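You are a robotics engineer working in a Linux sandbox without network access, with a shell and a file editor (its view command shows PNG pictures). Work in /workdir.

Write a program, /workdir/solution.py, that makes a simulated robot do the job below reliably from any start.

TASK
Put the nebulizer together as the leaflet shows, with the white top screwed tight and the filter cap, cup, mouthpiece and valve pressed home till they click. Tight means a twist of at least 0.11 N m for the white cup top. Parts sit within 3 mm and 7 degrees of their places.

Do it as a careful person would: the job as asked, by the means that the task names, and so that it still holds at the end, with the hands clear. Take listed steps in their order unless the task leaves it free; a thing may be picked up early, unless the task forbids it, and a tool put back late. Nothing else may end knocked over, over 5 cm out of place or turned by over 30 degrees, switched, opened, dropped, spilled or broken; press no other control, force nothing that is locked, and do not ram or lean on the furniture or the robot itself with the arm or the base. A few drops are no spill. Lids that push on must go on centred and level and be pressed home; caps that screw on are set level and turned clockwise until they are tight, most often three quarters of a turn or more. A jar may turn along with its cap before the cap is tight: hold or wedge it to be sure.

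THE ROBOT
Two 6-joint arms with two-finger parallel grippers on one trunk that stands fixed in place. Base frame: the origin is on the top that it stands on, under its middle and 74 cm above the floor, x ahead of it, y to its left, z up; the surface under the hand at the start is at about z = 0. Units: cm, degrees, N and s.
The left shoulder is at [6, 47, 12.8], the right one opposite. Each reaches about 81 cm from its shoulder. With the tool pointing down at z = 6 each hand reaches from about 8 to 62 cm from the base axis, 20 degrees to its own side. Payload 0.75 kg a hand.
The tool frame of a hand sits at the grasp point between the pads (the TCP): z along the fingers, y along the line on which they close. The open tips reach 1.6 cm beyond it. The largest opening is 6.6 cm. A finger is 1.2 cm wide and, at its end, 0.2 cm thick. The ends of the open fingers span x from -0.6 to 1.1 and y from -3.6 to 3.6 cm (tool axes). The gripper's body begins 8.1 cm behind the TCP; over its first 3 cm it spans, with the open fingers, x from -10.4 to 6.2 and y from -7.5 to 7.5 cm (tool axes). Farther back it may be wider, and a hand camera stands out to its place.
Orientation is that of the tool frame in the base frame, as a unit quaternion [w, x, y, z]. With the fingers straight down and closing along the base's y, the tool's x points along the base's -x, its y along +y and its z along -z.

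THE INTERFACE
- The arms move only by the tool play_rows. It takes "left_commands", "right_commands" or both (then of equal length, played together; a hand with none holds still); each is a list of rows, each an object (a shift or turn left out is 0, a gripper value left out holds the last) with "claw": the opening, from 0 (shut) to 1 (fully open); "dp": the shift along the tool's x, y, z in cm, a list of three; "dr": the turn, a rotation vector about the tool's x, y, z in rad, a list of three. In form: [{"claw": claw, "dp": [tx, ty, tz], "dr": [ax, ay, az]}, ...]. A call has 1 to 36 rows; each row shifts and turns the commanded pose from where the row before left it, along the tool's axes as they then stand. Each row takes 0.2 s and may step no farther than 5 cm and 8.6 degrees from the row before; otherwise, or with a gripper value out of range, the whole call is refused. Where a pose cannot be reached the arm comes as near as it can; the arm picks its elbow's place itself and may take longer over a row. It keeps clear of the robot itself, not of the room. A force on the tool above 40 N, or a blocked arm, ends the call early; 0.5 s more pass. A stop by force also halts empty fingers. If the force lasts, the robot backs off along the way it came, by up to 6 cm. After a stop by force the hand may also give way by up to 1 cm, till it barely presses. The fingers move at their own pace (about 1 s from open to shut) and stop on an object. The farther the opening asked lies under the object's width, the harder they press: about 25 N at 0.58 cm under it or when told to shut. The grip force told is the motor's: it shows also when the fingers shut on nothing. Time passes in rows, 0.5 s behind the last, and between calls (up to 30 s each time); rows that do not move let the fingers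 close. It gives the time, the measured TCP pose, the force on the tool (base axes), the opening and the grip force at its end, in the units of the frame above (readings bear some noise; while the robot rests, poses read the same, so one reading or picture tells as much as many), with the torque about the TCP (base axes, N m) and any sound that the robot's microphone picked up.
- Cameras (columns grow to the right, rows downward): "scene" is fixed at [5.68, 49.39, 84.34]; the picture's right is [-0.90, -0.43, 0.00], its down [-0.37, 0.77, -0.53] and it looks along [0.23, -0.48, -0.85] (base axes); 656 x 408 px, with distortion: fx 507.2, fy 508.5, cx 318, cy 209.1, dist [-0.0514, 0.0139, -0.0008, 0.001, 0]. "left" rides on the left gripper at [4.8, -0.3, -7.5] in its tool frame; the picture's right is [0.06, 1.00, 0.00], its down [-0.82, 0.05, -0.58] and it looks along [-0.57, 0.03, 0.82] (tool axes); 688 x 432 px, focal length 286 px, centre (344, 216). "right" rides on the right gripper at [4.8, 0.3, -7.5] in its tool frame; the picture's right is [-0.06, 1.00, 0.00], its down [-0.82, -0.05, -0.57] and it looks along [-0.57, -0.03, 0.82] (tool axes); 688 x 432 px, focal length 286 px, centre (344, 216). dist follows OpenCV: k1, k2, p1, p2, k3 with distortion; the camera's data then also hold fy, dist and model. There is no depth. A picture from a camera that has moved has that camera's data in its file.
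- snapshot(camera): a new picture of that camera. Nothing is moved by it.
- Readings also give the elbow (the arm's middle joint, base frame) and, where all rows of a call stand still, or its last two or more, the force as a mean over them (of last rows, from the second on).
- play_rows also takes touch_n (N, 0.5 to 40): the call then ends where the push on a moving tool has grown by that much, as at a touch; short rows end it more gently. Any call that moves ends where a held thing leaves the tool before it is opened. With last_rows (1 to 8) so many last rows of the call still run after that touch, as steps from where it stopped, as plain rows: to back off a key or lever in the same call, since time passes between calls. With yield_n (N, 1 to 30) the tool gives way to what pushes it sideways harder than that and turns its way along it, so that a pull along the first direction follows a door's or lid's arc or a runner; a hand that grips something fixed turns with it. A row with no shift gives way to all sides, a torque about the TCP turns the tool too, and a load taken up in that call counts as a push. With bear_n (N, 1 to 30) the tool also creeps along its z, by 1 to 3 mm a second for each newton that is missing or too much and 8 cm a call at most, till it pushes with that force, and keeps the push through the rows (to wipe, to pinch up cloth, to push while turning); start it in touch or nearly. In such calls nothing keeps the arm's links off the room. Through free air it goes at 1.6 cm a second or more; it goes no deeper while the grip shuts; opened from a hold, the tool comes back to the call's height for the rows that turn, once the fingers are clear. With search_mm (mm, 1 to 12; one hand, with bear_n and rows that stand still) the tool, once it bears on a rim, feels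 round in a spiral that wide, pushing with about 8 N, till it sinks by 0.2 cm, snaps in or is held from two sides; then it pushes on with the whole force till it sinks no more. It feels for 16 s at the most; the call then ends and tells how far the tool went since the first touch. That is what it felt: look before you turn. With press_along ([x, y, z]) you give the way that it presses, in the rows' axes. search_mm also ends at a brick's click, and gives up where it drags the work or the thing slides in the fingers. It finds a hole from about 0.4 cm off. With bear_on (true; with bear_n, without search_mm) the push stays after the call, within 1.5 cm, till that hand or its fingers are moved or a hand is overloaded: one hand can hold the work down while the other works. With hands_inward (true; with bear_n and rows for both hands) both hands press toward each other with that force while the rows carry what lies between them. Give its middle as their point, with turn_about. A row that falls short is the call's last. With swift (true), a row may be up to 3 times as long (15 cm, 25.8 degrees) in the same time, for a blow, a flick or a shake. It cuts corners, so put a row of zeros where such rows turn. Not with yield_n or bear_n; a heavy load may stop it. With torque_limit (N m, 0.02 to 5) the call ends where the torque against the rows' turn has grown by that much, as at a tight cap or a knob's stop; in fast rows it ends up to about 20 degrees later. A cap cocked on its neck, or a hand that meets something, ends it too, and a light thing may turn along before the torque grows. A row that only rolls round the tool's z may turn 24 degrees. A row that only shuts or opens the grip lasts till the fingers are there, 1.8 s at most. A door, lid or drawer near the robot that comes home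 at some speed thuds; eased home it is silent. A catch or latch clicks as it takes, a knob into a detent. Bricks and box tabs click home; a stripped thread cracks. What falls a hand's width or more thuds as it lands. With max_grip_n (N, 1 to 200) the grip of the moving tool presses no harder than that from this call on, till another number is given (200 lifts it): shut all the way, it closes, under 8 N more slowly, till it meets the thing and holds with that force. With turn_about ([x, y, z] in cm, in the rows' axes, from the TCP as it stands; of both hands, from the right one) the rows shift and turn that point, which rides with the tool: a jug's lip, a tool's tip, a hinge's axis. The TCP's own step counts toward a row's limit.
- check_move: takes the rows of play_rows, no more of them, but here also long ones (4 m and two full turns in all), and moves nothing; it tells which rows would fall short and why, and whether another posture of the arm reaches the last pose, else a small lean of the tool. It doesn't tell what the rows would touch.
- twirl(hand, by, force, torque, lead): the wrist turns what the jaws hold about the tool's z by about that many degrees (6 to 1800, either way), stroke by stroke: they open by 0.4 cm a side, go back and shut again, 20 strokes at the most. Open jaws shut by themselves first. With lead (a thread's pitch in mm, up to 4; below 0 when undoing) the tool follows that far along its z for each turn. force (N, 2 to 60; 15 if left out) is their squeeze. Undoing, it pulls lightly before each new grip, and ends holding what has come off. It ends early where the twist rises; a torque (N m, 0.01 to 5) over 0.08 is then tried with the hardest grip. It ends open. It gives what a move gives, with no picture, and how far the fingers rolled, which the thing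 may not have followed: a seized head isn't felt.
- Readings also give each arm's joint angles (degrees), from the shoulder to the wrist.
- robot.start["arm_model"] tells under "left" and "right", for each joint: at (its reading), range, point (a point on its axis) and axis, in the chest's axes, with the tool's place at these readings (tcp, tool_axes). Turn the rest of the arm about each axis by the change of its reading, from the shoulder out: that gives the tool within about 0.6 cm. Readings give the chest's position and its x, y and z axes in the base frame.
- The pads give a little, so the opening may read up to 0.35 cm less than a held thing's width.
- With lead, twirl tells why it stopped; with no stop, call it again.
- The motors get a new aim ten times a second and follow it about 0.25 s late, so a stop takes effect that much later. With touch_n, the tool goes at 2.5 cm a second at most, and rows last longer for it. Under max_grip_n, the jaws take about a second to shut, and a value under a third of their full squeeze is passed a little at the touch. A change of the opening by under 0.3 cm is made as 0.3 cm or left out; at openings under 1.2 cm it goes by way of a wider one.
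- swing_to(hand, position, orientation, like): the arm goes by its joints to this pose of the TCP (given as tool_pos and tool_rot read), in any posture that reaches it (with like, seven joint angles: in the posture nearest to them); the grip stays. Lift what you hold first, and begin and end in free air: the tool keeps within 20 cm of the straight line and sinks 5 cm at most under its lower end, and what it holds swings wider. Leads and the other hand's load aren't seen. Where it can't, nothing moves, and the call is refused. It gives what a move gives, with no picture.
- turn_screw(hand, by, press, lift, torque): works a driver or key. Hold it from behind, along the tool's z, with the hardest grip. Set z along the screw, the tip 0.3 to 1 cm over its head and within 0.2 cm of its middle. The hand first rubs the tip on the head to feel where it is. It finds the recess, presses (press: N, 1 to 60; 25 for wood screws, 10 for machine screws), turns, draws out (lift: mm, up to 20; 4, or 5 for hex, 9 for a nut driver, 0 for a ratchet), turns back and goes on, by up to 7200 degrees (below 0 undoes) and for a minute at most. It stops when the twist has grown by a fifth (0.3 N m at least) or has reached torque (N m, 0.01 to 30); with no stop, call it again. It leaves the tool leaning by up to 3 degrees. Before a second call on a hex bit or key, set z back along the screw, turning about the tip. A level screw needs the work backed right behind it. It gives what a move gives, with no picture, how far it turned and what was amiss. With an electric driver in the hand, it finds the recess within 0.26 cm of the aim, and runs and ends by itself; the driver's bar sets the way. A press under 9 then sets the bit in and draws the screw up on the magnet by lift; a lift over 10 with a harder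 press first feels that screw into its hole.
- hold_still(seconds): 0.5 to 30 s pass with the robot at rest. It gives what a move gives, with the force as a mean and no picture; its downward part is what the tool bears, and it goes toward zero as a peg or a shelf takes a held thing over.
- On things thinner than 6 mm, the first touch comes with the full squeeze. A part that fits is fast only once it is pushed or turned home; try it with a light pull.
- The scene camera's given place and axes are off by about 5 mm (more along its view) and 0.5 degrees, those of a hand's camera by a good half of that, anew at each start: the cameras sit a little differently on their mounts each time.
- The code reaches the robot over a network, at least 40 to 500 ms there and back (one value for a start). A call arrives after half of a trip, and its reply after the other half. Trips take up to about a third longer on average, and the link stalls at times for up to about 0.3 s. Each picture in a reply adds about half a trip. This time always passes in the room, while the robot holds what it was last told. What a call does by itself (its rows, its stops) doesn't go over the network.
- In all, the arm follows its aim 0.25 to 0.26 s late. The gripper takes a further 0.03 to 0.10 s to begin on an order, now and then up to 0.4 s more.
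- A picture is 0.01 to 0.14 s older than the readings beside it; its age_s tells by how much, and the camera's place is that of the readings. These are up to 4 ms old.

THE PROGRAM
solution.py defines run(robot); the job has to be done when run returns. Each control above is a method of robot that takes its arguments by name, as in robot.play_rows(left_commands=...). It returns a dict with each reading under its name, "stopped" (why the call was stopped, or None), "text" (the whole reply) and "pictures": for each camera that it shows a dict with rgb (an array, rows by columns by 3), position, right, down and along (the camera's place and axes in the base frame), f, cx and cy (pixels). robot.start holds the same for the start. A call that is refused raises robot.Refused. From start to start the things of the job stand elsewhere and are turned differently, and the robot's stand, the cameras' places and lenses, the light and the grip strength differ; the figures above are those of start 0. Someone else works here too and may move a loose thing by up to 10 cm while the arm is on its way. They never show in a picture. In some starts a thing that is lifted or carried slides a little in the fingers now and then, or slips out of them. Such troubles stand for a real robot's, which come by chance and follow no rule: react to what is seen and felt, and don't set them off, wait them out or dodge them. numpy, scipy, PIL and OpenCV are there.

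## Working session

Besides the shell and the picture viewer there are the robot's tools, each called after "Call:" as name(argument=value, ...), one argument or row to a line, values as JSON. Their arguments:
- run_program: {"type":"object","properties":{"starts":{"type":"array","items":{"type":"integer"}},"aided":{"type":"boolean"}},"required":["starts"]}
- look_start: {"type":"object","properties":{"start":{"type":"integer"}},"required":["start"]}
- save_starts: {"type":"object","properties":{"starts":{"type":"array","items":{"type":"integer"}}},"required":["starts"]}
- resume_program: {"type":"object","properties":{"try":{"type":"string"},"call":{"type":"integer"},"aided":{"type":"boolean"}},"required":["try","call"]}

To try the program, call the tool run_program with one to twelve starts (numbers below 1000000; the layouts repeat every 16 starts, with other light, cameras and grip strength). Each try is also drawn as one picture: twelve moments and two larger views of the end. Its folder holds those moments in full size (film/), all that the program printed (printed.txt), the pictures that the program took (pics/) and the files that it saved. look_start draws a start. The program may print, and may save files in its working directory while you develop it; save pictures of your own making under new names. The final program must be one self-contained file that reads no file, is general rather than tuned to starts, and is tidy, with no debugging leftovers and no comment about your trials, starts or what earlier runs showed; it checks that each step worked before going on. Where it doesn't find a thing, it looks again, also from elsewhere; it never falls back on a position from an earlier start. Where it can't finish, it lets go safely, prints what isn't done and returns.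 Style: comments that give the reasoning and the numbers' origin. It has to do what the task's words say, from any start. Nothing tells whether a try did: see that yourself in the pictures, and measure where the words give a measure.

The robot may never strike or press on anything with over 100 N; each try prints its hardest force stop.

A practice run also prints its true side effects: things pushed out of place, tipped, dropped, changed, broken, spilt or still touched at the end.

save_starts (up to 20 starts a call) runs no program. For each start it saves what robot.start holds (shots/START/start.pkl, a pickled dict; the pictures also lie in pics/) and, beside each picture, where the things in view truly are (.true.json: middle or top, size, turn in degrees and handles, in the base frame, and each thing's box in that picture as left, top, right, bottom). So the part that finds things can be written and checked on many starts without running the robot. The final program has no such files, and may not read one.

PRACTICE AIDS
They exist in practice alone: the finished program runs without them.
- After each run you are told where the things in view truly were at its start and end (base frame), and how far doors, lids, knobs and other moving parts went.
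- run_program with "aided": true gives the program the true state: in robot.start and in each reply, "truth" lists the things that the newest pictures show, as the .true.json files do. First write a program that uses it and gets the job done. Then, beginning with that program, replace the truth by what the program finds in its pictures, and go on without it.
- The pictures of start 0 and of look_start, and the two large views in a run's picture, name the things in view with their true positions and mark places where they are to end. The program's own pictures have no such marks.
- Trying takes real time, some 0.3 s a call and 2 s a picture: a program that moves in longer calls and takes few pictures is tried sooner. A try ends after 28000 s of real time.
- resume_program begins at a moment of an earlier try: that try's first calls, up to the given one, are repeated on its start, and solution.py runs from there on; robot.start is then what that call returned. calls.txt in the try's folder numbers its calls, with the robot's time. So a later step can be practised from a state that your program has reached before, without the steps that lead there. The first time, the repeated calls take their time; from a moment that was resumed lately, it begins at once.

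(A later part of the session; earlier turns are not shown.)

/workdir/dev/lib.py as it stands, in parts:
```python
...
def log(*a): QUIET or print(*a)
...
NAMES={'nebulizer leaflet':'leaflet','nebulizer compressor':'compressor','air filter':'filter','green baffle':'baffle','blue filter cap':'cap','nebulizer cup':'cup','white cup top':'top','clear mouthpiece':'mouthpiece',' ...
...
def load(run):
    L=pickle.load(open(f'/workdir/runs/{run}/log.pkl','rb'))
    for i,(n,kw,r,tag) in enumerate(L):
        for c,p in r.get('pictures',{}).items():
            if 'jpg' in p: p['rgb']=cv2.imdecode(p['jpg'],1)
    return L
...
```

```bash
cd /workdir && awk '/== fit mouthpiece 0/{f=1} /== fit valve 0/{f=0} f' runs/044_start161/log.txt | cut -c1-200 | head -330
```

```text
[408] == fit mouthpiece 0
[408]    off mouthpiece [-31.43 -14.14 -13.64] 0.1 -175.4
[411]    look right right=1.00 mouth=0.85
[413]    look right right=1.00 mouth=0.82 valve=0.99
[413]    EST mouthpiece [ 40.33 -22.84   0.31] yaw -98.5 tilt 0.0 TRUE [38.7, -22.3, 2.7] yaw -98.0 tilt 0 z [0.4, 4.9]
[413]    plan 3.84 right 36 0
[416]    look right right=1.00 mouth=0.88
[417]    miss [ 0.08 -0.04  0.05 -0.02 -0.25 -0.3 ]
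[418]    look right right=1.00 mouth=0.91
[419]    miss [-0.02  0.07  0.08  0.06 -0.05  0.03]
[420]    look right right=0.98 mouth=0.88
[421]    miss [-0.04 -0.03  0.01 -0.02 -0.15 -0.25]
[422]    look right right=0.95 mouth=0.88
[422]    EST mouthpiece [ 40.32 -22.84   0.33] yaw -98.3 tilt 0.1 TRUE [38.7, -22.3, 2.7] yaw -98.0 tilt 0 z [0.4, 4.9]
[423]    shut 2.7 22.4
[425]    look right right=0.97
[425]    wide track 0.05 0.83 0.83 [ 0.   -0.01 -0.02 -0.34 -0.25 -0.56]
[425]    track 0.83 [ 0.01 -0.01 -0.03 -0.29 -0.13 -0.5 ] w 2.7 22.8
[427]    look right compr=0.90 left =0.97
[427]    wide track 0.05 0.85 0.73 [-0.18  0.    0.14 -0.43 -3.15 -0.33]
[427]    track 0.85 [-0.17  0.    0.14 -2.16 -2.99 -2.89] w 2.66 21.4
[429]    look right compr=0.98 left =0.99
[429]    wide track 0.05 0.59 0.68 [-0.01 -0.01 -0.01  1.83 -0.26  2.61]
[429]    wide track 0.1 0.59 0.63 [ 0.03 -0.01 -0.05  0.67  1.78  0.64]
[429]    wide track 0.15 0.59 0.68 [-0.01 -0.01  0.    1.77 -0.27  2.57]
[429]    wide track 0.2 0.59 0.4 [-0.47  0.02 -0.01  0.68 -7.57  0.98]
[429]    track 0.59 [ 0.2  -0.01  0.04  0.54  4.04  0.91] w 2.66 21.5
[431]    look right compr=0.84 left =0.93
[431]    wide track 0.05 0.85 0.85 [-0.19  0.01 -0.06 -0.44 -3.89 -0.7 ]
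[431]    track 0.85 [-0.2   0.01 -0.05 -0.51 -4.09 -0.81] w 2.66 21.8
[431]    miss [-0.01  0.07 -0.77  2.88 -1.45  0.86]
[433]    look right compr=0.86 left =0.93
[433]    wide track 0.05 0.86 0.73 [-0.01  0.    0.01  1.5  -0.12  2.31]
[433]    track 0.86 [ 0.    0.   -0.    0.09  0.1   0.14] w 2.66 21.5
[433]    miss [-0.1  -0.14  0.32  0.49 -0.32 -0.18]
[435]    look right compr=0.94 left =0.92
[435]    track 0.89 [-0.01  0.    0.01 -0.08 -0.1  -0.08] w 2.66 21.8
[435]    miss [ 0.02  0.09  0.12  0.26 -0.17 -0.05]
[437]    look right compr=0.92 left =0.94
[437]    wide track 0.05 0.65 0.69 [ 0.   -0.   -0.01  1.63 -0.08  2.41]
[437]    wide track 0.1 0.65 0.65 [ 0.24 -0.01  0.03  0.46  4.49  0.7 ]
[437]    wide track 0.15 0.65 0.84 [-0.02 -0.    0.    0.04 -0.3   0.01]
[437]    wide track 0.2 0.84 0.42 [ 0.29 -0.02 -0.82 -2.   13.76 -2.  ]
[437]    track 0.84 [-0.02 -0.    0.    0.04 -0.3   0.01] w 2.66 21.6
[437]    miss [-0.02  0.02  0.1   0.1  -0.16 -0.08]
[437]    lined [-0.02  0.02  0.1   0.1  -0.16 -0.08]
[438]    in 1.0 [-0.02 -0.02  0.26  0.03 -0.18 -0.01] [9.8, 19.4, 8.5]
[439]    in 0.5 [-0.   -0.1   0.38  0.19 -0.39  0.03] [6.9, 13.6, 5.9]
[440]    in 0.0 [ 0.02 -0.03  0.76  0.28 -0.33  0.07] [-8.4, -17.3, 2.3]
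[442]    look right compr=0.94 left =0.98
[442]    wide track 0.05 0.83 0.88 [ 0.04  0.   -0.02 -0.26  1.2  -0.48]
[442]    track 0.83 [ 0.03  0.    0.01 -0.27  1.42 -0.55] w 2.66 21.9
[442]    rest [ 0.07  0.04  1.05 -1.09  0.26  0.52]
[444]    nudged? mouthpiece 0.45 0.37
[444]    look right compr=0.63 left =0.98 mouth=0.45
[446]    nudged? mouthpiece 0.39 0.35
[446]    look right compr=0.97 left =1.00 mouth=0.39
[446]    EST mouthpiece [33.73 10.92 15.47] yaw -12.7 tilt 0.1 TRUE [33.0, 9.4, 17.3] yaw -12.0 tilt 11 z [14.6, 20.1]
[446] == fit mouthpiece 1
[446]    off mouthpiece [ 0.  -0.   1.5] 0.0 -89.5
[449]    look left compr=0.87 right=1.00 mouth=0.62 valve=1.00
[451]    look left compr=0.83 left =1.00 right=1.00 mouth=0.55 valve=1.00
[451]    EST mouthpiece [33.65 10.77 15.69] yaw -9.9 tilt 0.9 TRUE [33.0, 9.4, 17.3] yaw -12.0 tilt 11 z [14.6, 20.1]
[451]    plan 0.62 left 0 1
[454]    nudged? mouthpiece 0.55 0.54
[454]    look left compr=0.91 right=0.97 mouth=0.55 valve=1.00
[454] TROUBLE the mouthpiece is not as it was seen
[456] == fit mouthpiece 2
[456] -- find mouthpiece [33.65 10.77 15.69]
[459]    look left compr=0.75 right=0.94
[459]    search mouthpiece [92, 92, 86, 84] (array([38.73,  4.4 ,  8.78]), 37)
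[463]    nudged? mouthpiece 0.28 0.33
[463]    look right compr=0.88 left =1.00 right=1.00 mouth=0.28
[466]    look left compr=0.70 right=0.96 valve=1.00
[466]    search mouthpiece [95, 93, 92, 92] (array([33.67, 11.54, 15.5 ]), 17)
[468]    look left compr=0.80 right=1.00 mouth=0.77 valve=1.00
[470]    look left compr=0.82 left =1.00 right=0.99 mouth=0.76 valve=1.00
[470]    EST mouthpiece [33.68 11.46 15.37] yaw 26.8 tilt 17.4 TRUE [33.0, 9.4, 17.3] yaw -12.0 tilt 11 z [14.6, 20.1]
[470]    off mouthpiece [-0.16  0.05  1.31] 17.4 -50.1
[472]    look left compr=0.80 right=0.99 mouth=0.73 valve=1.00
[474]    look left compr=0.80 left =1.00 right=1.00 mouth=0.75 valve=1.00
[474]    EST mouthpiece [33.63 11.39 15.36] yaw -174.3 tilt 16.5 TRUE [33.0, 9.4, 17.3] yaw -12.0 tilt 11 z [14.6, 20.1]
[474]    plan 1.41 left 0 16
[477]    look left compr=0.83 left =1.00 right=0.98 mouth=0.71
[478]    miss [ 0.05 -0.03  0.01  0.39  0.15 -0.19]
[479]    look left compr=0.83 left =1.00 right=1.00 mouth=0.68
[480]    miss [-0.04  0.08  0.01  0.04 -0.2  -0.13]
[481]    nudged? mouthpiece 0.48 0.53
[481]    look left compr=0.68 left =1.00 right=1.00 mouth=0.48
[481] TROUBLE the mouthpiece is not as it was seen
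[483] == fit mouthpiece 3
[483] -- find mouthpiece [33.67 11.39 15.3 ]
[486]    look left compr=0.79 right=0.99
[486]    search mouthpiece [93, 90, 89, 87] (array([38.88,  4.41,  8.83]), 38)
[489]    nudged? mouthpiece 0.21 0.2
[489]    look right compr=0.86 right=0.97 mouth=0.21
[492]    look left compr=0.71 right=0.97 valve=1.00
[492]    search mouthpiece [91, 78, 75, 64] (array([33.8 , 11.55, 15.56]), 17)
[494]    look left compr=0.80 right=1.00 mouth=0.93 valve=1.00
[496]    look left compr=0.75 left =1.00 right=1.00 mouth=0.76 valve=1.00
[496]    EST mouthpiece [33.81 11.47 15.41] yaw 21.5 tilt 17.5 TRUE [33.0, 9.4, 17.3] yaw -12.0 tilt 11 z [14.6, 20.1]
[496]    off mouthpiece [-0.14 -0.01  1.34] 17.4 -55.5
[498]    look left compr=0.80 right=0.99 mouth=0.90 valve=1.00
[500]    look left compr=0.81 left =1.00 right=1.00 mouth=0.78 valve=1.00
[500]    EST mouthpiece [33.8  11.46 15.38] yaw -170.5 tilt 17.6 TRUE [33.0, 9.4, 17.3] yaw -12.0 tilt 11 z [14.6, 20.1]
[500]    plan 1.4 left 0 18
[503]    look left compr=0.90 left =1.00 right=0.99 mouth=0.63
[504]    miss [ 0.11 -0.12 -0.48  0.43  0.17 -0.14]
[505]    nudged? mouthpiece 0.5 0.66
[505]    look left compr=0.87 left =1.00 right=1.00 mouth=0.50
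[505] TROUBLE the mouthpiece is not as it was seen
[507] == fit mouthpiece 4
[507] -- find mouthpiece [33.78 11.45 15.34]
[510]    look left compr=0.78 right=0.99
[510]    search mouthpiece [84, 79, 79, 78] (array([38.78,  4.33,  8.77]), 36)
[513]    nudged? mouthpiece 0.36 0.4
[513]    look right compr=0.87 left =1.00 right=0.94 mouth=0.36
[515]    nudged? mouthpiece 0.24 0.26
[515]    look right compr=0.91 left =1.00 mouth=0.24
[518]    look left compr=0.71 right=0.98 valve=1.00
[518]    search mouthpiece [105, 97, 93, 90] (array([33.73, 10.41, 14.32]), 13)
[520]    look left compr=0.79 right=0.99 mouth=0.69 valve=1.00
[522]    nudged? mouthpiece 0.44 0.72
[522]    look left compr=0.85 left =1.00 right=1.00 mouth=0.44 valve=1.00
[522]    EST mouthpiece [33.74 10.58 14.36] yaw 29.4 tilt 13.9 TRUE [33.0, 9.4, 17.3] yaw -12.0 tilt 11 z [14.6, 20.1]
[522]    off mouthpiece [-0.88 -0.09  0.33] 13.9 -47.5
[524]    look left compr=0.81 right=0.97 mouth=0.71 valve=1.00
[526]    nudged? mouthpiece 0.53 0.65
[526]    look left compr=0.80 left =1.00 right=1.00 mouth=0.53 valve=1.00
[526]    EST mouthpiece [33.72 10.62 14.21] yaw -174.1 tilt 12.3 TRUE [33.0, 9.4, 17.3] yaw -12.0 tilt 11 z [14.6, 20.1]
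[526]    plan 1.33 left 0 12
[529]    nudged? mouthpiece 0.36 0.42
[529]    look left compr=0.77 right=0.99 mouth=0.36
[529] TROUBLE the mouthpiece is not as it was seen
[531] == fit mouthpiece 5
[531] -- find mouthpiece [33.72 10.62 14.21]
[534]    look left compr=0.74 right=0.98
[534]    search mouthpiece [89, 84, 83, 82] (array([37.01,  6.7 , 12.64]), 147)
[536]    nudged? mouthpiece 0.16 0.62
[536]    look left compr=0.56 right=0.98 mouth=0.16 valve=1.00
[538]    look left compr=0.73 right=0.97 valve=1.00
[538]    search mouthpiece [91, 88, 87, 83] (array([33.67, 11.56, 15.49]), 17)
[540]    look left compr=0.80 right=0.99 mouth=0.85 valve=1.00
[542]    look left compr=0.82 left =1.00 right=0.99 mouth=0.76 valve=1.00
[542]    EST mouthpiece [33.67 11.46 15.36] yaw 26.9 tilt 17.5 TRUE [33.0, 9.4, 17.3] yaw -12.0 tilt 11 z [14.6, 20.1]
[542]    off mouthpiece [-0.17  0.05  1.29] 17.5 -50.0
[544]    look left compr=0.80 right=1.00 mouth=0.90 valve=1.00
[546]    look left compr=0.82 left =1.00 right=1.00 mouth=0.64 valve=1.00
[546]    EST mouthpiece [33.62 11.4  15.36] yaw -7.4 tilt 16.6 TRUE [33.0, 9.4, 17.3] yaw -12.0 tilt 11 z [14.6, 20.1]
[546]    plan 0.9 left 10 17
[549]    look left compr=0.92 right=0.99 mouth=0.78 valve=1.00
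[550]    miss [ 0.02  0.06 -0.07  0.52 -0.2   0.28]
[551]    look left compr=0.90 right=1.00 mouth=0.85 valve=1.00
[552]    miss [ 0.01 -0.12 -0.09  0.14  0.1  -0.24]
[553]    look left compr=0.91 right=0.99 mouth=0.86 valve=1.00
[554]    miss [ 0.01 -0.04 -0.    0.01  0.1   0.02]
[555]    look left compr=0.92 right=1.00 mouth=0.67 valve=1.00
[555]    EST mouthpiece [33.65 11.37 15.34] yaw -9.5 tilt 16.5 TRUE [33.0, 9.4, 17.3] yaw -12.0 tilt 11 z [14.6, 20.1]
[556]    shut 2.68 21.6
[558]    look left compr=0.98 right=0.90 valve=1.00
[558]    wide track 0.05 0.79 0.98 [-0.4   0.01 -0.1   0.23 -5.89  2.22]
[558]    track 0.98 [-0.4   0.01 -0.1   0.23 -5.89  2.22] w 2.68 21.6
[558] BIAS -9
[560]    look left compr=0.93 left =1.00 right=0.98
[560]    track 0.91 [ 0.   -0.01 -0.02 -0.1   0.01 -0.57] w 2.68 22.1
[562]    look left compr=0.91 left =1.00 right=0.98 valve=1.00
[562]    wide track 0.05 0.73 0.69 [-0.08 -0.01  0.03  0.36 -0.83  1.12]
[562]    wide track 0.1 0.73 0.76 [ 0.   -0.02  0.36  0.49  1.81 -0.68]
[562]    wide track 0.15 0.73 0.69 [-0.13 -0.    0.01  0.25 -1.55  0.58]
[562]    track 0.73 [-0.03 -0.01  0.02  0.3  -0.25  0.54] w 2.68 21.7
[564]    look left compr=0.91 left =1.00 right=0.99
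[564]    track 0.89 [ 0.03  0.01 -0.03 -0.33  0.13 -0.48] w 2.68 21.9
[564]    miss [-0.23 -0.12 -0.1   0.52  0.09  0.14]
[566]    look left compr=0.89 left =1.00 right=0.99
[566]    wide track 0.05 0.81 0.86 [0.01 0.   0.02 0.01 0.34 0.27]
[566]    wide track 0.1 0.81 0.81 [ 0.    0.01  0.01 -0.05  0.15  0.62]
[566]    track 0.81 [ 0.    0.01  0.01 -0.05  0.15  0.62] w 2.68 21.5
[566]    miss [-0.02 -0.03 -0.14 -0.    0.03 -0.45]
[568]    look left compr=0.91 left =0.99 right=0.99
[568]    track 0.9 [-0.   -0.01  0.    0.07  0.    0.  ] w 2.68 21.9
[568]    miss [ 0.13  0.11 -0.07  0.02 -0.09  0.1 ]
[570]    look left compr=0.92 left =1.00 right=0.99
[570]    track 0.88 [-0.    0.   -0.01 -0.11 -0.05 -0.09] w 2.68 22.0
[570]    miss [-0.02  0.01 -0.14  0.05  0.01  0.16]
[570]    lined [-0.02  0.01 -0.14  0.05  0.01  0.16]
[571]    in 1.0 [-0.03 -0.05  0.06 -0.12  0.17 -0.24] [7.6, -10.8, 4.7]
[572]    in 0.5 [-0.03  0.    0.33 -0.36 -0.04 -0.39] [8.7, -9.6, 7.5]
[573]    in 0.0 [-0.03 -0.01  0.43 -0.3  -0.4  -0.07] [1.4, -2.4, 11.2]
[573]    push [0. 0. 0.] 3.9 None 2.68
[574]    push [-0.01 -0.01 -0.21] 5.5 [2.51, -2.64, 9.75] 2.68
[575]    push [-0.02 -0.01 -0.33] 7.9 [0.05, 0.96, 8.63] 2.68
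[576]    push [-0.04  0.01 -0.38] 11.0 [4.89, -6.54, 16.21] 2.68
[577]    push [-0.06  0.02 -0.46] 13.7 [5.16, -5.53, 18.42] 2.68
[579]    look left compr=0.93 left =1.00 right=1.00
[579]    track 0.87 [-0.05 -0.01  0.    0.15 -0.77  0.23] w 2.68 21.6
[579]    rest [-0.04  0.05  0.01 -0.72 -0.55  0.04]
[579]    push [0. 0. 0.] 0.4 None 2.68
[580]    push [-0.01 -0.01 -0.02] 3.8 [0.5, -0.45, -0.8] 2.68
[581]    push [-0.01 -0.01 -0.02] 7.3 [4.7, -6.06, 5.37] 2.68
[582]    push [-0.02 -0.01 -0.03] 10.6 [7.99, -9.26, 13.13] 2.68
[583]    push [-0.03 -0.01 -0.04] 14.0 [2.93, -2.44, 8.85] 2.68
[584]    push [-0.06  0.01 -0.08] 17.2 [5.75, -6.72, 14.63] 2.68
[585]    push [-0.05  0.02 -0.12] 20.2 [8.57, -10.38, 21.82] 2.68
[586]    push [-0.07  0.02 -0.14] 23.4 [9.97, -11.16, 25.09] 2.68
[587]    push [-0.07  0.01 -0.15] 26.5 [8.95, -9.21, 23.84] 2.68
[588]    push [-0.14  0.03 -0.32] 28.3 [3.8, -3.3, 19.12] 2.68
[589]    push [-0.24  0.04 -0.68] 27.7 [6.79, -8.68, 22.99] 2.7
[590]    push [-0.31  0.04 -0.94] 25.5 [1.75, -4.08, 18.85] 2.68
[591]    push [-0.3   0.03 -1.08] 24.2 [1.77, -4.99, 20.33] 2.68
[592]    push [-0.3   0.02 -1.09] 24.1 [-0.65, -3.03, 19.28] 2.66
[593]    push [-0.25  0.01 -1.12] 23.7 [-1.64, -2.68, 19.17] 2.66
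[594]    push [-0.13 -0.   -1.19] 22.8 [-3.28, -0.85, 18.83] 2.66
[595]    pushed [-0.15  0.04 -1.16 -0.22  0.21  0.27]
[596]    look left compr=0.89 left =1.00 right=1.00
[596]    wide track 0.05 0.35 0.39 [-0.13 -0.01 -0.02  0.13 -2.07 -2.68]
[596]    wide track 0.1 0.35 0.39 [ 0.07  0.01  0.83 -0.15  0.19 -2.27]
[596]    wide track 0.15 0.35 0.57 [ 0.29  0.   -0.76 -0.21  9.17 -2.63]
[596]    wide track 0.2 0.35 0.65 [ 1.73 -0.01  0.04  0.11 38.53 -0.28]
[596]    track 0.35 [-0.03 -0.01 -0.02  0.05 -0.39 -3.14] w 2.66 22.1
[596]    twist [-0.16  0.02 -1.17 -0.25  0.19  0.21]
[598]    look left compr=0.92 left =1.00 right=1.00 mouth=0.89
[600]    look left compr=0.92 left =1.00 right=0.99 mouth=0.96
[600]    EST mouthpiece [33.71 10.92 14.28] yaw 67.6 tilt 1.4 TRUE [34.7, 10.7, 16.5] yaw 67.0 tilt 1 z [14.2, 18.8]
[600]    off mouthpiece [-0.   -0.07  0.32] 1.3 -9.2
[603]    look left compr=0.92 left =1.00 right=0.96 mouth=0.94 valve=1.00
[603]    EST mouthpiece [33.7  10.96 14.27] yaw 66.6 tilt 1.5 TRUE [34.7, 10.7, 16.5] yaw 67.0 tilt 1 z [14.2, 18.8]
[603]    off mouthpiece [ 0.02 -0.06  0.3 ] 1.4 -10.2
[605]    look left compr=0.92 left =1.00 right=0.98 mouth=0.87
[605]    EST mouthpiece [33.72 10.95 14.21] yaw 68.2 tilt 1.5 TRUE [34.7, 10.7, 16.5] yaw 67.0 tilt 1 z [14.2, 18.8]
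[605]    off mouthpiece [ 0.01 -0.08  0.25] 1.4 -8.6
[607]    look left compr=0.89 right=0.99 mouth=0.91
[607]    EST mouthpiece [33.76 10.96 14.2 ] yaw 65.5 tilt 2.2 TRUE [34.7, 10.7, 16.5] yaw 67.0 tilt 1 z [14.2, 18.8]
[607]    off mouthpiece [ 0.05 -0.13  0.24] 2.2 -11.4
[607] TROUBLE the mouthpiece does not sit right
[609] == fit mouthpiece 6
[609]    off mouthpiece [ 0.05 -0.13  0.24] 2.2 -11.4
[611]    look left compr=0.91 right=0.99 mouth=0.84 valve=1.00
[613]    look left compr=0.88 left =1.00 right=1.00 mouth=0.86 valve=1.00
[613]    EST mouthpiece [33.77 11.02 14.22] yaw 67.9 tilt 1.9 TRUE [34.7, 10.7, 16.5] yaw 67.0 tilt 1 z [14.2, 18.8]
[613]    plan 0.74 left 0 2
[616]    look left compr=0.93 left =1.00 mouth=0.98
[617]    miss [ 0.09 -0.03 -0.06  0.2  -0.14  0.12]
[618]    look left compr=0.91 left =1.00 mouth=0.97
[619]    miss [ 0.01 -0.07 -0.    0.15  0.02  0.1 ]
[620]    look left compr=0.94 left =1.00 mouth=0.94
[621]    miss [-0.03  0.04 -0.13  0.31  0.1  -0.27]
[622]    look left compr=0.90 left =1.00 mouth=0.98
[622]    EST mouthpiece [33.74 10.98 14.25] yaw 66.8 tilt 1.7 TRUE [34.7, 10.7, 16.5] yaw 67.0 tilt 1 z [14.2, 18.8]
[623]    shut 2.7 22.8
[625]    nudged? compressor 0.17 0.3
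[625]    look left compr=0.17 left =1.00
[625]    wide track 0.05 0.71 0.79 [ 0.23  0.02  0.07 -0.4   4.09  2.19]
[625]    wide track 0.1 0.79 0.82 [ 0.36  0.08 -0.03 -1.32  4.96  2.81]
[625]    wide track 0.15 0.79 0.83 [ 0.34  0.1   0.06 -1.56  5.41  2.92]
[625]    track 0.79 [ 0.23  0.02  0.07 -0.4   4.09  2.19] w 2.72 23.4
[625] BIAS -9
[626]      # play_rows ['stopped in row 6 (left hand): the force on the tool passed its limit at 40 N (the readings are from after the stop); the commanded pose is now the measured one']
[626] TROUBLE the left hand met something
[627] == fit mouthpiece 7
[627] -- find compressor [32.9   7.56  0.01]
[629]    look left left =1.00 right=1.00
[629]    search compressor [] []
[631]    look left right=0.96 valve=1.00
[631]    search compressor [] []
[633]    look left left =1.00
[633]    search compressor [] []
[635]    look left right=0.89
[635]    search compressor [] []
[637]    look left right=1.00
[637]    search compressor [355, 350] (array([35.2,  9.8,  0. ]), 0)
[639]    look left compr=0.92 left =1.00 right=0.96
[639]    EST compressor [35.39 10.06  0.  ] yaw 75.6 tilt 0.0 TRUE [35.0, 10.3, 4.6] yaw 76.0 tilt 0 z [0.0, 9.1]
[641]    look left compr=0.92 left =1.00 right=1.00 valve=1.00
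[641]    track 0.92 [-0.12 -0.02  0.07  0.5  -3.05  1.65] w 2.68 21.8
[643]    look left compr=0.91 left =1.00 right=0.99 valve=0.98
[643]    wide track 0.05 0.73 0.63 [-0.13 -0.01 -0.08  0.13 -1.92 -0.07]
[643]    wide track 0.1 0.73 0.82 [ 0.12  0.02  0.35 -0.01  2.89  1.56]
[643]    wide track 0.15 0.73 0.83 [ 0.03  0.02  0.35 -0.1   1.6   1.54]
[643]    track 0.73 [ 0.04  0.02 -0.01 -0.21  0.48  0.73] w 2.68 21.3
[645]    look left compr=0.92 left =1.00 right=0.99 valve=0.99
[645]    track 0.89 [-0.   -0.01 -0.01  0.09 -0.03  0.37] w 2.68 21.4
[645]    miss [-0.02  0.   -0.17  0.14  0.29 -0.65]
[647]    look left compr=0.89 left =1.00 right=0.99 valve=1.00
[647]    wide track 0.05 0.86 0.86 [-0.04  0.01  0.01 -0.16 -0.53 -0.45]
[647]    track 0.86 [-0.03  0.01  0.02 -0.15 -0.3  -0.49] w 2.68 21.2
[647]    miss [ 0.01  0.05 -0.05  0.06 -0.21  0.72]
[649]    look left compr=0.92 left =1.00 right=1.00 valve=0.99
[649]    track 0.9 [ 0.    0.   -0.02  0.02 -0.06  0.16] w 2.68 21.6
[649]    miss [ 0.01 -0.02  0.05 -0.37 -0.02 -0.05]
[651]    look left compr=0.90 left =0.98 right=1.00 valve=1.00
[651]    wide track 0.05 0.86 0.87 [-0.01  0.01 -0.   -0.12 -0.31 -0.3 ]
[651]    track 0.86 [-0.    0.    0.01 -0.11 -0.02 -0.18] w 2.68 21.5
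[651]    miss [ 0.04  0.03  0.11  0.08 -0.44  0.07]
[651]    lined [ 0.04  0.03  0.11  0.08 -0.44  0.07]
[652]    in 1.0 [-0.   -0.02  0.2   0.05 -0.15  0.08] [1.9, -2.7, 5.3]
[653]    in 0.5 [ 0.01  0.01  0.15  0.05 -0.15  0.15] [3.8, -5.2, 9.2]
[654]    in 0.0 [ 0.01  0.    0.27  0.05 -0.15  0.01] [2.0, -3.2, 10.9]
[654]    push [0. 0. 0.] 2.5 None 2.68
[655]    push [-0.02  0.01 -0.22] 4.0 [3.93, -4.61, 13.3] 2.68
[656]    push [-0.    0.01 -0.28] 6.9 [7.32, -8.03, 18.7] 2.68
[657]    push [-0.    0.01 -0.29] 10.3 [6.75, -7.43, 19.71] 2.68
[658]    push [-0.02  0.03 -0.37] 13.1 [4.76, -5.78, 20.56] 2.68
[660]    look left compr=0.95 left =1.00 right=1.00
[660]    track 0.9 [-0.    0.    0.    0.06 -0.01  0.68] w 2.68 21.8
[660]    rest [ 0.01  0.03 -0.06 -0.23 -0.11 -0.53]
[660]    push [0. 0. 0.] 0.4 None 2.68
[661]    push [ 0.   -0.   -0.01] 3.8 [8.29, -8.83, 8.74] 2.68
[662]    push [ 0.01 -0.   -0.02] 7.2 [8.39, -9.55, 13.53] 2.68
[663]    push [ 0.01 -0.   -0.02] 10.7 [6.41, -7.14, 12.64] 2.68
[664]    push [ 0.01 -0.   -0.03] 14.1 [9.04, -9.37, 17.51] 2.68
[665]    push [-0.01  0.   -0.04] 17.5 [9.92, -11.28, 20.65] 2.68
[666]    push [-0.01  0.01 -0.06] 20.9 [9.13, -9.79, 22.67] 2.68
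[667]    push [-0.07  0.03 -0.2 ] 23.2 [9.24, -10.07, 22.61] 2.68
[668]      # play_rows ['heard: snap']
[668]    push [-0.07  0.07 -0.42] 24.4 [9.7, -10.92, 25.0] 2.68
[669]    pushed [-0.07  0.09 -0.46 -0.04 -0.25 -0.52]
[670]    look left compr=0.89 left =1.00 right=1.00
[670]    track 0.9 [-0.07  0.01 -0.08 -0.08 -1.32  0.33] w 2.68 22.2
[670]    twist [-0.11  0.09 -0.37 -0.7  -1.41 -0.93]
[672]    look left compr=0.90 left =1.00 right=1.00 mouth=0.96
[674]    look left compr=0.91 left =1.00 right=1.00 mouth=0.91 valve=1.00
[674]    EST mouthpiece [36.26 13.47 14.  ] yaw 74.5 tilt 1.8 TRUE [37.2, 13.4, 16.3] yaw 75.0 tilt 3 z [13.9, 18.7]
[674]    off mouthpiece [0.04 0.03 0.04] 1.8 -1.0
[678]    look left compr=0.90 right=1.00 mouth=0.86
[680]    look left compr=0.92 right=1.00 mouth=0.91
[680]    askew -0.9 left 0
[680]    EST mouthpiece [36.27 13.47 14.  ] yaw 74.6 tilt 1.8 TRUE [37.2, 13.4, 16.3] yaw 75.0 tilt 3 z [13.9, 18.7]
[680]    EST compressor [35.35 10.08  0.01] yaw 75.5 tilt 0.0 TRUE [35.0, 10.3, 4.6] yaw 76.0 tilt 0 z [0.0, 9.1]
[680]    off mouthpiece [0.04 0.03 0.04] 1.9 -0.9
```

```bash
cd /workdir && cat src/35_parts.py && cd dev && python3 - <<'E'
from lib import *
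L=pickle.load(open('../runs/044_start161/log.pkl','rb'))
for i in range(620,632):
    r=L[i][2]; T={NAMES.get(t['name']):t for t in r.get('truth') or []}
    print(i,L[i][0],r.get('left_tool_pos'),r.get('left_force'),r.get('stopped'),{k:v for k,v in T.get('compressor',{}).items() if k not in('name','box')})
E
```

```text
# seat: the part's final place on the compressor.   proud: how far above it the part
# rests before it is pressed or screwed home.   entry: how far it sinks to come to rest.
# period: the turn after which it fits again (0: it is round).
# pinch, width, grip: the height and width at which it is held, and how hard (N).
# enough: the share of its edges that a picture must confirm.
Part = namedtuple("Part", "shape seat proud entry height period pinch width grip enough")

PARTS = {   # in the leaflet's order
    "filter": Part(filter_shape(), (-4.5, 0, 7.8), 0, 0.9, 2.0, 0, 1.3, 1.8, 6, 0.7),
    "cap": Part(cap_shape(), (-4.5, 0, 7.8), 0.1, 1.9, 2.45, 0, 0.9, 3.3, 25, 0.7),
    "cup": Part(cup_shape(), (3.5, 0, 7.8), 0.1, 1.2, 5.8, 90, 4.0, 4.2, 25, 0.55),
    "baffle": Part(baffle_shape(), (3.5, 0, 9.8), 0, 3.8, 5.0, 0, 3.9, 1.2, 20, 0.6),
    "top": Part(top_shape(), (3.5, 0, 12.5), 0.6, 1.8, 3.4, 0, 0.6, 5.0, 20, 0.7),
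    "mouthpiece": Part(mouthpiece_shape().joined(spout_shape()),
                       (3.5, 0, 13.95), 0.45, 1.5, 4.5, 360, 2.8, 2.85, 25, 0.6),
    "valve": Part(valve_shape(), (3.5, 0, 17.75), 0.4, 0.3, 1.85, 0, 0.9, 3.0, 25, 0.7),
}

# The parts that click: the opening at which the fingertips press on them, and how
# deep the tapered tips then stand in an open rim.
CLICKING = {"cap": (1.3, 0), "cup": (2.8, 0.7), "mouthpiece": (2.25, 0), "valve": (1.3, 0)}

# How a dropped part can come to lie: the tilt of its axis, and its turn about that axis.
FALLS = {
    "filter": [(90, 0)],
    "cap": [(90, 0), (180, 0)],
    "cup": [(77, 0), (90, 45), (180, 0)],
    "baffle": [(97, 0)],
    "top": [(90, 0), (125, 0)],
    "mouthpiece": [(90, 86), (90, -86), (38, 0), (162, 0), (180, 0)],
    "valve": [(55, 0), (90, 0), (180, 0)],
}

# The heights along its axis at which a fallen part can be taken, the best one first.
HOLDS = {"filter": (1.3, 0.7), "cap": (1.1, 1.9, 0.5), "cup": (4.0, 5.2, 2.6), "baffle": (3.9, 2.2),
         "top": (1.1, 0.4), "mouthpiece": (2.8, 4.25, 1.0), "valve": (1.1,)}

TRAYS = {"left tray": tray_shape(), "right tray": tray_shape()}
FURNITURE = {"compressor": compressor_shape(), "leaflet": leaflet_shape(), **TRAYS}


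620 snapshot None None None {'centre': [32.5, 7.8, 4.6], 'size': [17.0, 13.0, 9.1], 'yaw': 77.0, 'tilt': 0, 'foot_top_z': [0.0, 9.1]}
621 play_rows [33.22, 10.87, 18.57] [11.8, -14.3, 3.9] None {'centre': [32.5, 7.8, 4.6], 'size': [17.0, 13.0, 9.1], 'yaw': 77.0, 'tilt': 0, 'foot_top_z': [0.0, 9.1]}
622 snapshot None None None {'centre': [32.5, 7.8, 4.6], 'size': [17.0, 13.0, 9.1], 'yaw': 77.0, 'tilt': 0, 'foot_top_z': [0.0, 9.1]}
623 play_rows [33.24, 10.85, 18.61] [10.6, -14.2, 4.5] None {'centre': [32.5, 7.8, 4.6], 'size': [17.0, 13.0, 9.1], 'yaw': 77.0, 'tilt': 0, 'foot_top_z': [0.0, 9.1]}
624 play_rows [33.1, 11.14, 20.87] [-13.2, 15.3, -23.2] None {'centre': [31.8, 10.2, 6.3], 'size': [17.0, 13.0, 9.1], 'yaw': 73.0, 'tilt': 10, 'foot_top_z': [0.1, 12.6]}
625 snapshot None None None {'centre': [31.8, 10.2, 6.3], 'size': [17.0, 13.0, 9.1], 'yaw': 73.0, 'tilt': 10, 'foot_top_z': [0.1, 12.6]}
626 play_rows [35.81, 13.25, 19.28] [-9.5, 13.5, -11.3] stopped in row 6 (left hand): the force on the tool passed its limit at 40 N (the readings are from after the stop); the commanded pose is now the measured one {'centre': [35.0, 10.3, 4.6], 'size': [17.0, 13.0, 9.1], 'yaw': 76.0, 'tilt': 0, 'foot_top_z': [0.0, 9.1]}
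627 play_rows [35.81, 13.24, 19.28] [-9.3, 15.9, -11.2] None {'centre': [35.0, 10.3, 4.6], 'size': [17.0, 13.0, 9.1], 'yaw': 76.0, 'tilt': 0, 'foot_top_z': [0.0, 9.1]}
628 play_rows [29.56, 11.0, 23.09] [10.0, -13.6, 6.2] None {'centre': [35.0, 10.3, 4.6], 'size': [17.0, 13.0, 9.1], 'yaw': 76.0, 'tilt': 0, 'foot_top_z': [0.0, 9.1]}
629 snapshot None None None {'centre': [35.0, 10.3, 4.6], 'size': [17.0, 13.0, 9.1], 'yaw': 76.0, 'tilt': 0, 'foot_top_z': [0.0, 9.1]}
630 play_rows [32.62, 12.13, 23.4] [2.3, -3.5, 5.7] None {'centre': [35.0, 10.3, 4.6], 'size': [17.0, 13.0, 9.1], 'yaw': 76.0, 'tilt': 0, 'foot_top_z': [0.0, 9.1]}
631 snapshot None None None {'centre': [35.0, 10.3, 4.6], 'size': [17.0, 13.0, 9.1], 'yaw': 76.0, 'tilt': 0, 'foot_top_z': [0.0, 9.1]}
```

```bash
cd /workdir && cat src/50_arm.py
```

```text
# --------------------------------------------------------------------------
# The arms.
# --------------------------------------------------------------------------

PINCH = np.array([0.25, 0.0, 1.5])   # where the fingertips hold a thing, in the tool's frame
WIDEST = 6.6
# Points on the gripper's body and the wrist, from the robot's description.
PALM = np.r_[lattice(np.linspace(-10.4, 6.2, 8), np.linspace(-7.5, 7.5, 7), (-8.1, -11.5)),
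             lattice((-4, 0, 4), (-4, 0, 4), (-15, -19, -23))]


class Trouble(Exception):
    """A step did not go as it should."""


class OutOfReach(Trouble):
    """No hand can get there; nothing has moved."""


class Hopeless(Trouble):
    """Trying again would not help."""


def camera_pose(picture):
    pose = shift(*picture["position"])
    axes = np.transpose([picture["right"], picture["down"], picture["along"]])
    pose[:3, :3] = Rotation.from_matrix(axes).as_matrix()
    return pose


class Load(Body):
    """A part in the fingers, in the tool's frame. It is to go on its seat turned by `yaw`."""

    def __init__(self, name, shape, pose, yaw):
        super().__init__(shape, pose)
        self.name, self.yaw = name, yaw
        self.settled = pose   # where it lay after it last slid
        self.refusals = 0


class Arm:
    """One arm. Poses given to it and taken from it are true ones: `errors`, which
    the World keeps up to date from the pictures, tell how they differ from readings."""

    # Standard deviations of the errors, from the robot's description: six joint
    # offsets, the sag of six joints under the hand's weight, the shoulder's place,
    # the camera's step on its mount, and a step of the tool that these leave over.
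    ERRORS = np.r_[0.7, 0.8, 0.8, 2.5, 2.5, 2.5, 0.01, 0.6, 0.8, 0.5, 0.8, 0.01, 0.6, 0.3, 0.15,
                   0.3, 0.3, 0.3, 0.3, 0.3, 0.3, 0.025, 0.025, 0.025, 0.08, 0.08, 0.1]
    MOUNT, REST = slice(15, 21), slice(21, 27)
    # Degrees by which friction keeps each joint behind its command, unloaded and for each
    # unit of burden: a little under the true dead band, so that no move overshoots.
    FRICTION = np.array([[0.1, 0.55, 0.37, 0.15, 0.25, 0.2], [0, 0.38, 0, 0, 0, 0]])
    STIFFNESS = np.array([43, 265, 227, 10, 45, 10])   # N m per rad

    def __init__(self, robot, side):
        self.robot, self.side = robot, side
        model = robot.start["arm_model"][side]
        joints = [0, 1, 3, 4, 5, 6]   # the third of the seven listed is rigid
        points = np.array(model["point"])[joints] + robot.start["chest position"]
        tool = shift(*np.add(model["tcp"], robot.start["chest position"]))
        tool[:3, :3] = Rotation.from_matrix(np.transpose(model["tool_axes"])).as_matrix()
        self.limits = np.array(model["range"])[joints] + (2, -2)
        self.mirror = np.sign(model["axis"][0][2])
        self.shoulder = points[1]
        links = np.diff([points[1], points[2], points[4], tool[:3, 3]], axis=0)
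        self.upper, self.fore, self.hand = np.linalg.norm(links, axis=1)
        self.crank = np.degrees(np.arccos(links[0, 2] / self.upper)) * np.sign(
            links[0, :2] @ links[1, :2]) - model["at"][1]
        self.mount = inverse(tool) @ camera_pose(robot.start["pictures"][side])
        self.errors = np.zeros(len(self.ERRORS))
        self.load = None
        self.fence = None        # a thing too tall to pass over
        self.clicked = False     # whether the part in work was heard to click home
        self.read(robot.start)
        self.aim = self.joints   # the joints' command
        self.lag = np.zeros(6)   # by how much it leads them against friction

    def chain(self, joints):
        """The tool's pose by the readings, and each joint's axis and a point on it."""
        swung = shift(*self.shoulder) @ turn("z", self.mirror * joints[0])
        elbow = swung @ turn("y", joints[1] + self.crank) @ shift(0, 0, self.upper)
        wrist = (elbow @ turn("y", joints[2] - self.crank - 90) @ shift(self.fore, 0, 0)
                 @ turn("x", self.mirror * joints[3]))
        tool = (wrist @ turn("y", joints[4] + 90) @ turn("z", self.mirror * joints[5])
                @ shift(0, 0, self.hand))
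        axes = np.array([self.mirror * UP, swung[:3, 1], swung[:3, 1], self.mirror * wrist[:3, 0],
                         wrist[:3, 1], self.mirror * tool[:3, 2]])
        return tool, axes, np.array([swung, swung, elbow, wrist, wrist, wrist])[:, :3, 3]

    def unchain(self, tool):
        """The joints that read as this tool pose; the elbow is straight if it is too far."""
        wrist = tool[:3, 3] - self.hand * tool[:3, 2] - self.shoulder
        span = min(np.linalg.norm(wrist), self.upper + self.fore - 1e-6)
        lean = np.degrees(np.arctan2(np.hypot(wrist[0], wrist[1]), wrist[2]))
        links = np.array([self.upper, self.fore])
        cosines = (links ** 2 + span ** 2 - links[::-1] ** 2) / (2 * links * span)
        at_shoulder, at_wrist = np.degrees(np.arccos(np.clip(cosines, -1, 1)))
        second = lean - at_shoulder - self.crank
        forearm = turn("z", heading(wrist)) @ turn("y", lean + at_wrist - 90)
        local = forearm[:3, :3].T @ tool[:3, :3]
        return np.array([
            self.mirror * heading(wrist), second, lean + at_wrist - second,
            self.mirror * heading((-local[2, 2], local[1, 2])),
            np.degrees(np.arccos(np.clip(local[0, 2], -1, 1))),
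            self.mirror * heading((-local[0, 0], local[0, 1]))])

    def burden(self, joints):
        """Each joint's lever on the hand's weight, which acts some 12 cm behind the TCP,
        in units of a usual 50 cm."""
        tool, axes, points = self.chain(joints)
        return -np.cross(axes, carry(tool, (0, 0, -12)) - points)[:, 2] / 50

    def winding(self):
        """For each joint, the rad by which it gives to each N on the fingertips,
        and the cm that these move for each rad."""
        tool, axes, points = self.chain(self.joints + self.errors[:6])
        levers = np.cross(axes, carry(tool, PINCH) - points)
        return levers / 100 / self.STIFFNESS[:, None], levers

    def true_tool(self, joints, errors):
        tool = self.chain(joints + errors[:6] + errors[6:12] * self.burden(joints))[0]
        return nudged(shift(*errors[12:15]) @ tool, errors[self.REST])

    def true_camera(self, errors):
        return self.true_tool(self.joints, errors) @ nudged(self.mount, errors[self.MOUNT])

    @property
    def tool(self):
        return self.true_tool(self.joints, self.errors)

    def joints_for(self, tool):
        """The joint readings at which the tool truly has this pose."""
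        read = tool
        for _ in range(3):
            read = nudged(read, step_between(self.true_tool(self.unchain(read), self.errors), tool))
        return self.unchain(read)

    def can_hold(self, joints, bend=25, spare=5):
        """Whether the joints are in range with `spare` degrees to go, and the elbow and the
        wrist bent enough to move the tool in any direction. Near full stretch the readings
        also err irregularly."""
        lowest, highest = self.limits.T
        return bool(np.all((joints - spare > lowest) & (joints + spare < highest))
                    and min(joints[2] - self.crank, joints[4]) > bend)

    def read(self, reply):
        w, x, y, z = reply[self.side + "_tool_rot"]
        tool = shift(*reply[self.side + "_tool_pos"])
        tool[:3, :3] = Rotation.from_quat([x, y, z, w]).as_matrix()
        self.joints = self.unchain(tool)
        self.width = reply[self.side + "_width"]
        self.reply = reply

    def play(self, rows, **options):
        try:
            self.read(self.robot.play_rows(**{self.side + "_commands": rows}, **options))
        except self.robot.Refused as refusal:
            raise Trouble(f"the robot refused a move ({refusal})") from refusal
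        sounds = self.reply.get("heard") or ""
        self.clicked = (self.clicked or "snap" in sounds) and "pop" not in sounds
        return self.reply["stopped"]

    def send(self, aims, rest=1):
        """Moves the command through these joint angles. Returns why it stopped, if it did."""
        rows = []
        for aim in aims:
            step = step_between(np.eye(4), inverse(self.chain(self.aim)[0]) @ self.chain(aim)[0])
            count = step_count(step, 4.5, 8)   # a row may step 5 cm and 8.6 degrees
            poses = [nudged(np.eye(4), step * k / count) for k in range(count + 1)]
            for here, there in zip(poses, poses[1:]):
                row = step_between(np.eye(4), inverse(here) @ there)
                rows.append({"dp": row[:3].tolist(), "dr": np.radians(row[3:]).tolist()})
            self.aim = aim
        rows += [{}] * rest
        for first in range(0, len(rows), 36):
            stopped = self.play(rows[first:first + 36])
            if stopped:   # the robot then takes the measured pose as its command
                self.aim, self.lag = self.joints, np.zeros(6)
                break
        if self.load and (self.width < 0.5 * PARTS[self.load.name].width
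                          or "left the tool" in (stopped or "")):
            name, self.load = self.load.name, None
            raise Trouble(f"the {name} slipped out of the fingers")
        return stopped

    def follow(self, path, free=True, push=0):
        """Takes the joints along a path, bearing down with `push` N. The command leads each
        joint by its friction. In free air, where the joints came to rest tells where the
        command stands, which the robot does not report."""
        if free:
            self.aim = self.aim + 0.6 * (self.joints + self.lag - self.aim)
        aims, before, wound = [], self.joints, np.degrees(self.winding()[0] @ UP) * -push
        for joints in path:
            friction = self.FRICTION[0] + self.FRICTION[1] * np.abs(self.burden(joints))
            self.lag = np.clip(self.lag + 6 * (joints - before), -friction, friction)
            aims.append(joints + self.lag + wound)
            before = joints
        if self.send(aims):
            raise Trouble(f"the {self.side} hand met something")

    def line(self, first, last, pace):
        """Joints along the straight line between two poses, `pace` cm apart at most.
        Where a joint is at the end of its range, the tool leaves the line a little."""
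        step = step_between(first, last)
        count = step_count(step, pace, 5)
        return [np.clip(self.joints_for(nudged(first, step * k / count)), *self.limits.T)
                for k in range(1, count + 1)]

    def move(self, pose, pace=1.0, **options):
        if not self.can_hold(self.joints_for(pose), bend=3, spare=-1):
            raise OutOfReach(f"the {self.side} arm cannot reach far enough")
        self.follow(self.line(self.tool, pose, pace), **options)

    def line_up(self, pose):
        """Friction leaves each move off by up to a millimetre or two, by chance. So the
        move is repeated till the tool has come to rest within 0.6 mm sideways."""
        for _ in range(3):
            if np.hypot(*step_between(pose, self.tool)[:2]) > 0.06:
                self.move(pose)

    def rise(self, height):
        above = self.raised(self.tool, self.tool[2, 3] + height)
        self.follow(self.line(self.tool, above, 0.8), free=False)

    def raised(self, pose, height=0.0):
        """The pose at that height or above, drawn in as far as the arm's length
        and the fence ask."""
        pose = shift(0, 0, max(height - pose[2, 3], 0)) @ pose
        inward = shift(*unit((self.shoulder - pose[:3, 3]) * (1, 1, 0)))
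        for _ in range(20):
            fenced = self.fence and self.fence.distance(carry(pose, PALM)) < 0.8
            if self.joints_for(pose)[2] - self.crank > 20 and not fenced:
                break
            pose = inward @ pose
        return pose

    def travel(self, pose, height):
        """Rises, swings over joint by joint, which keeps each in its range, and sinks."""
        first, last = self.raised(self.tool, height), self.raised(pose, height)
        start, end = self.joints_for(first), self.joints_for(last)
        stations = [self.tool, first]
        for joints in np.linspace(start, end, int(np.abs(end - start).max() / 15) + 2)[1:]:
            stations.append(self.raised(self.true_tool(joints, self.errors), height))
        stations.append(pose)
        self.follow([joints for here, there in zip(stations, stations[1:])
                     for joints in self.line(here, there, 2.2)])

    def bear_down(self, most, deepest):
        """Presses down harder and harder, till a click is heard, the force is `most` N
        or the fingertips have sunk by `deepest` cm, and eases off again.

        A command that merely lay lower would bend the soft wrist aside. So each joint
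        is wound up by its share of a downward force, and of a level force that undoes
        most of the fingertips' drift. The winding also tells the force more steadily
        than the motors do, though friction takes up to 12 N of it."""
        start, clicked = carry(self.tool, PINCH), self.clicked
        for _ in range(most // 3 + 8):
            winding, levers = self.winding()
            give = levers.T @ winding   # cm per N
            wound = np.radians(self.aim - self.joints - self.lag)
            force = -np.linalg.solve(give, wound @ levers)[2]
            *drift, rise = carry(self.tool, PINCH) - start
            log('   push', carry(self.tool, PINCH) - start, round(force, 1), self.reply.get(self.side + '_mean force'), self.width)  #DEV
            if (self.clicked != clicked or force > most or -rise > deepest
                    or self.reply[self.side + "_force"][2] > 36):   # the robot stops at 40 N
                break
            back = np.linalg.solve(give[:2, :2], drift) * -0.8
            down = 3.5 * max(1 - np.dot(drift, drift) / 0.25 ** 2, 0)
            more = np.degrees(winding @ np.r_[back, -down])
            if self.send([self.aim + more / 2, self.aim + more], rest=2):
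                break
        self.relax()

    def relax(self):
        """Brings the command back to where the joints are."""
        self.lag = np.zeros(6)
        self.send(np.linspace(self.aim, self.joints, 4)[1:])

    def jaws(self, width, **options):
        self.play([{"claw": float(np.clip(width / WIDEST, 0, 1))}, {}], **options)
```

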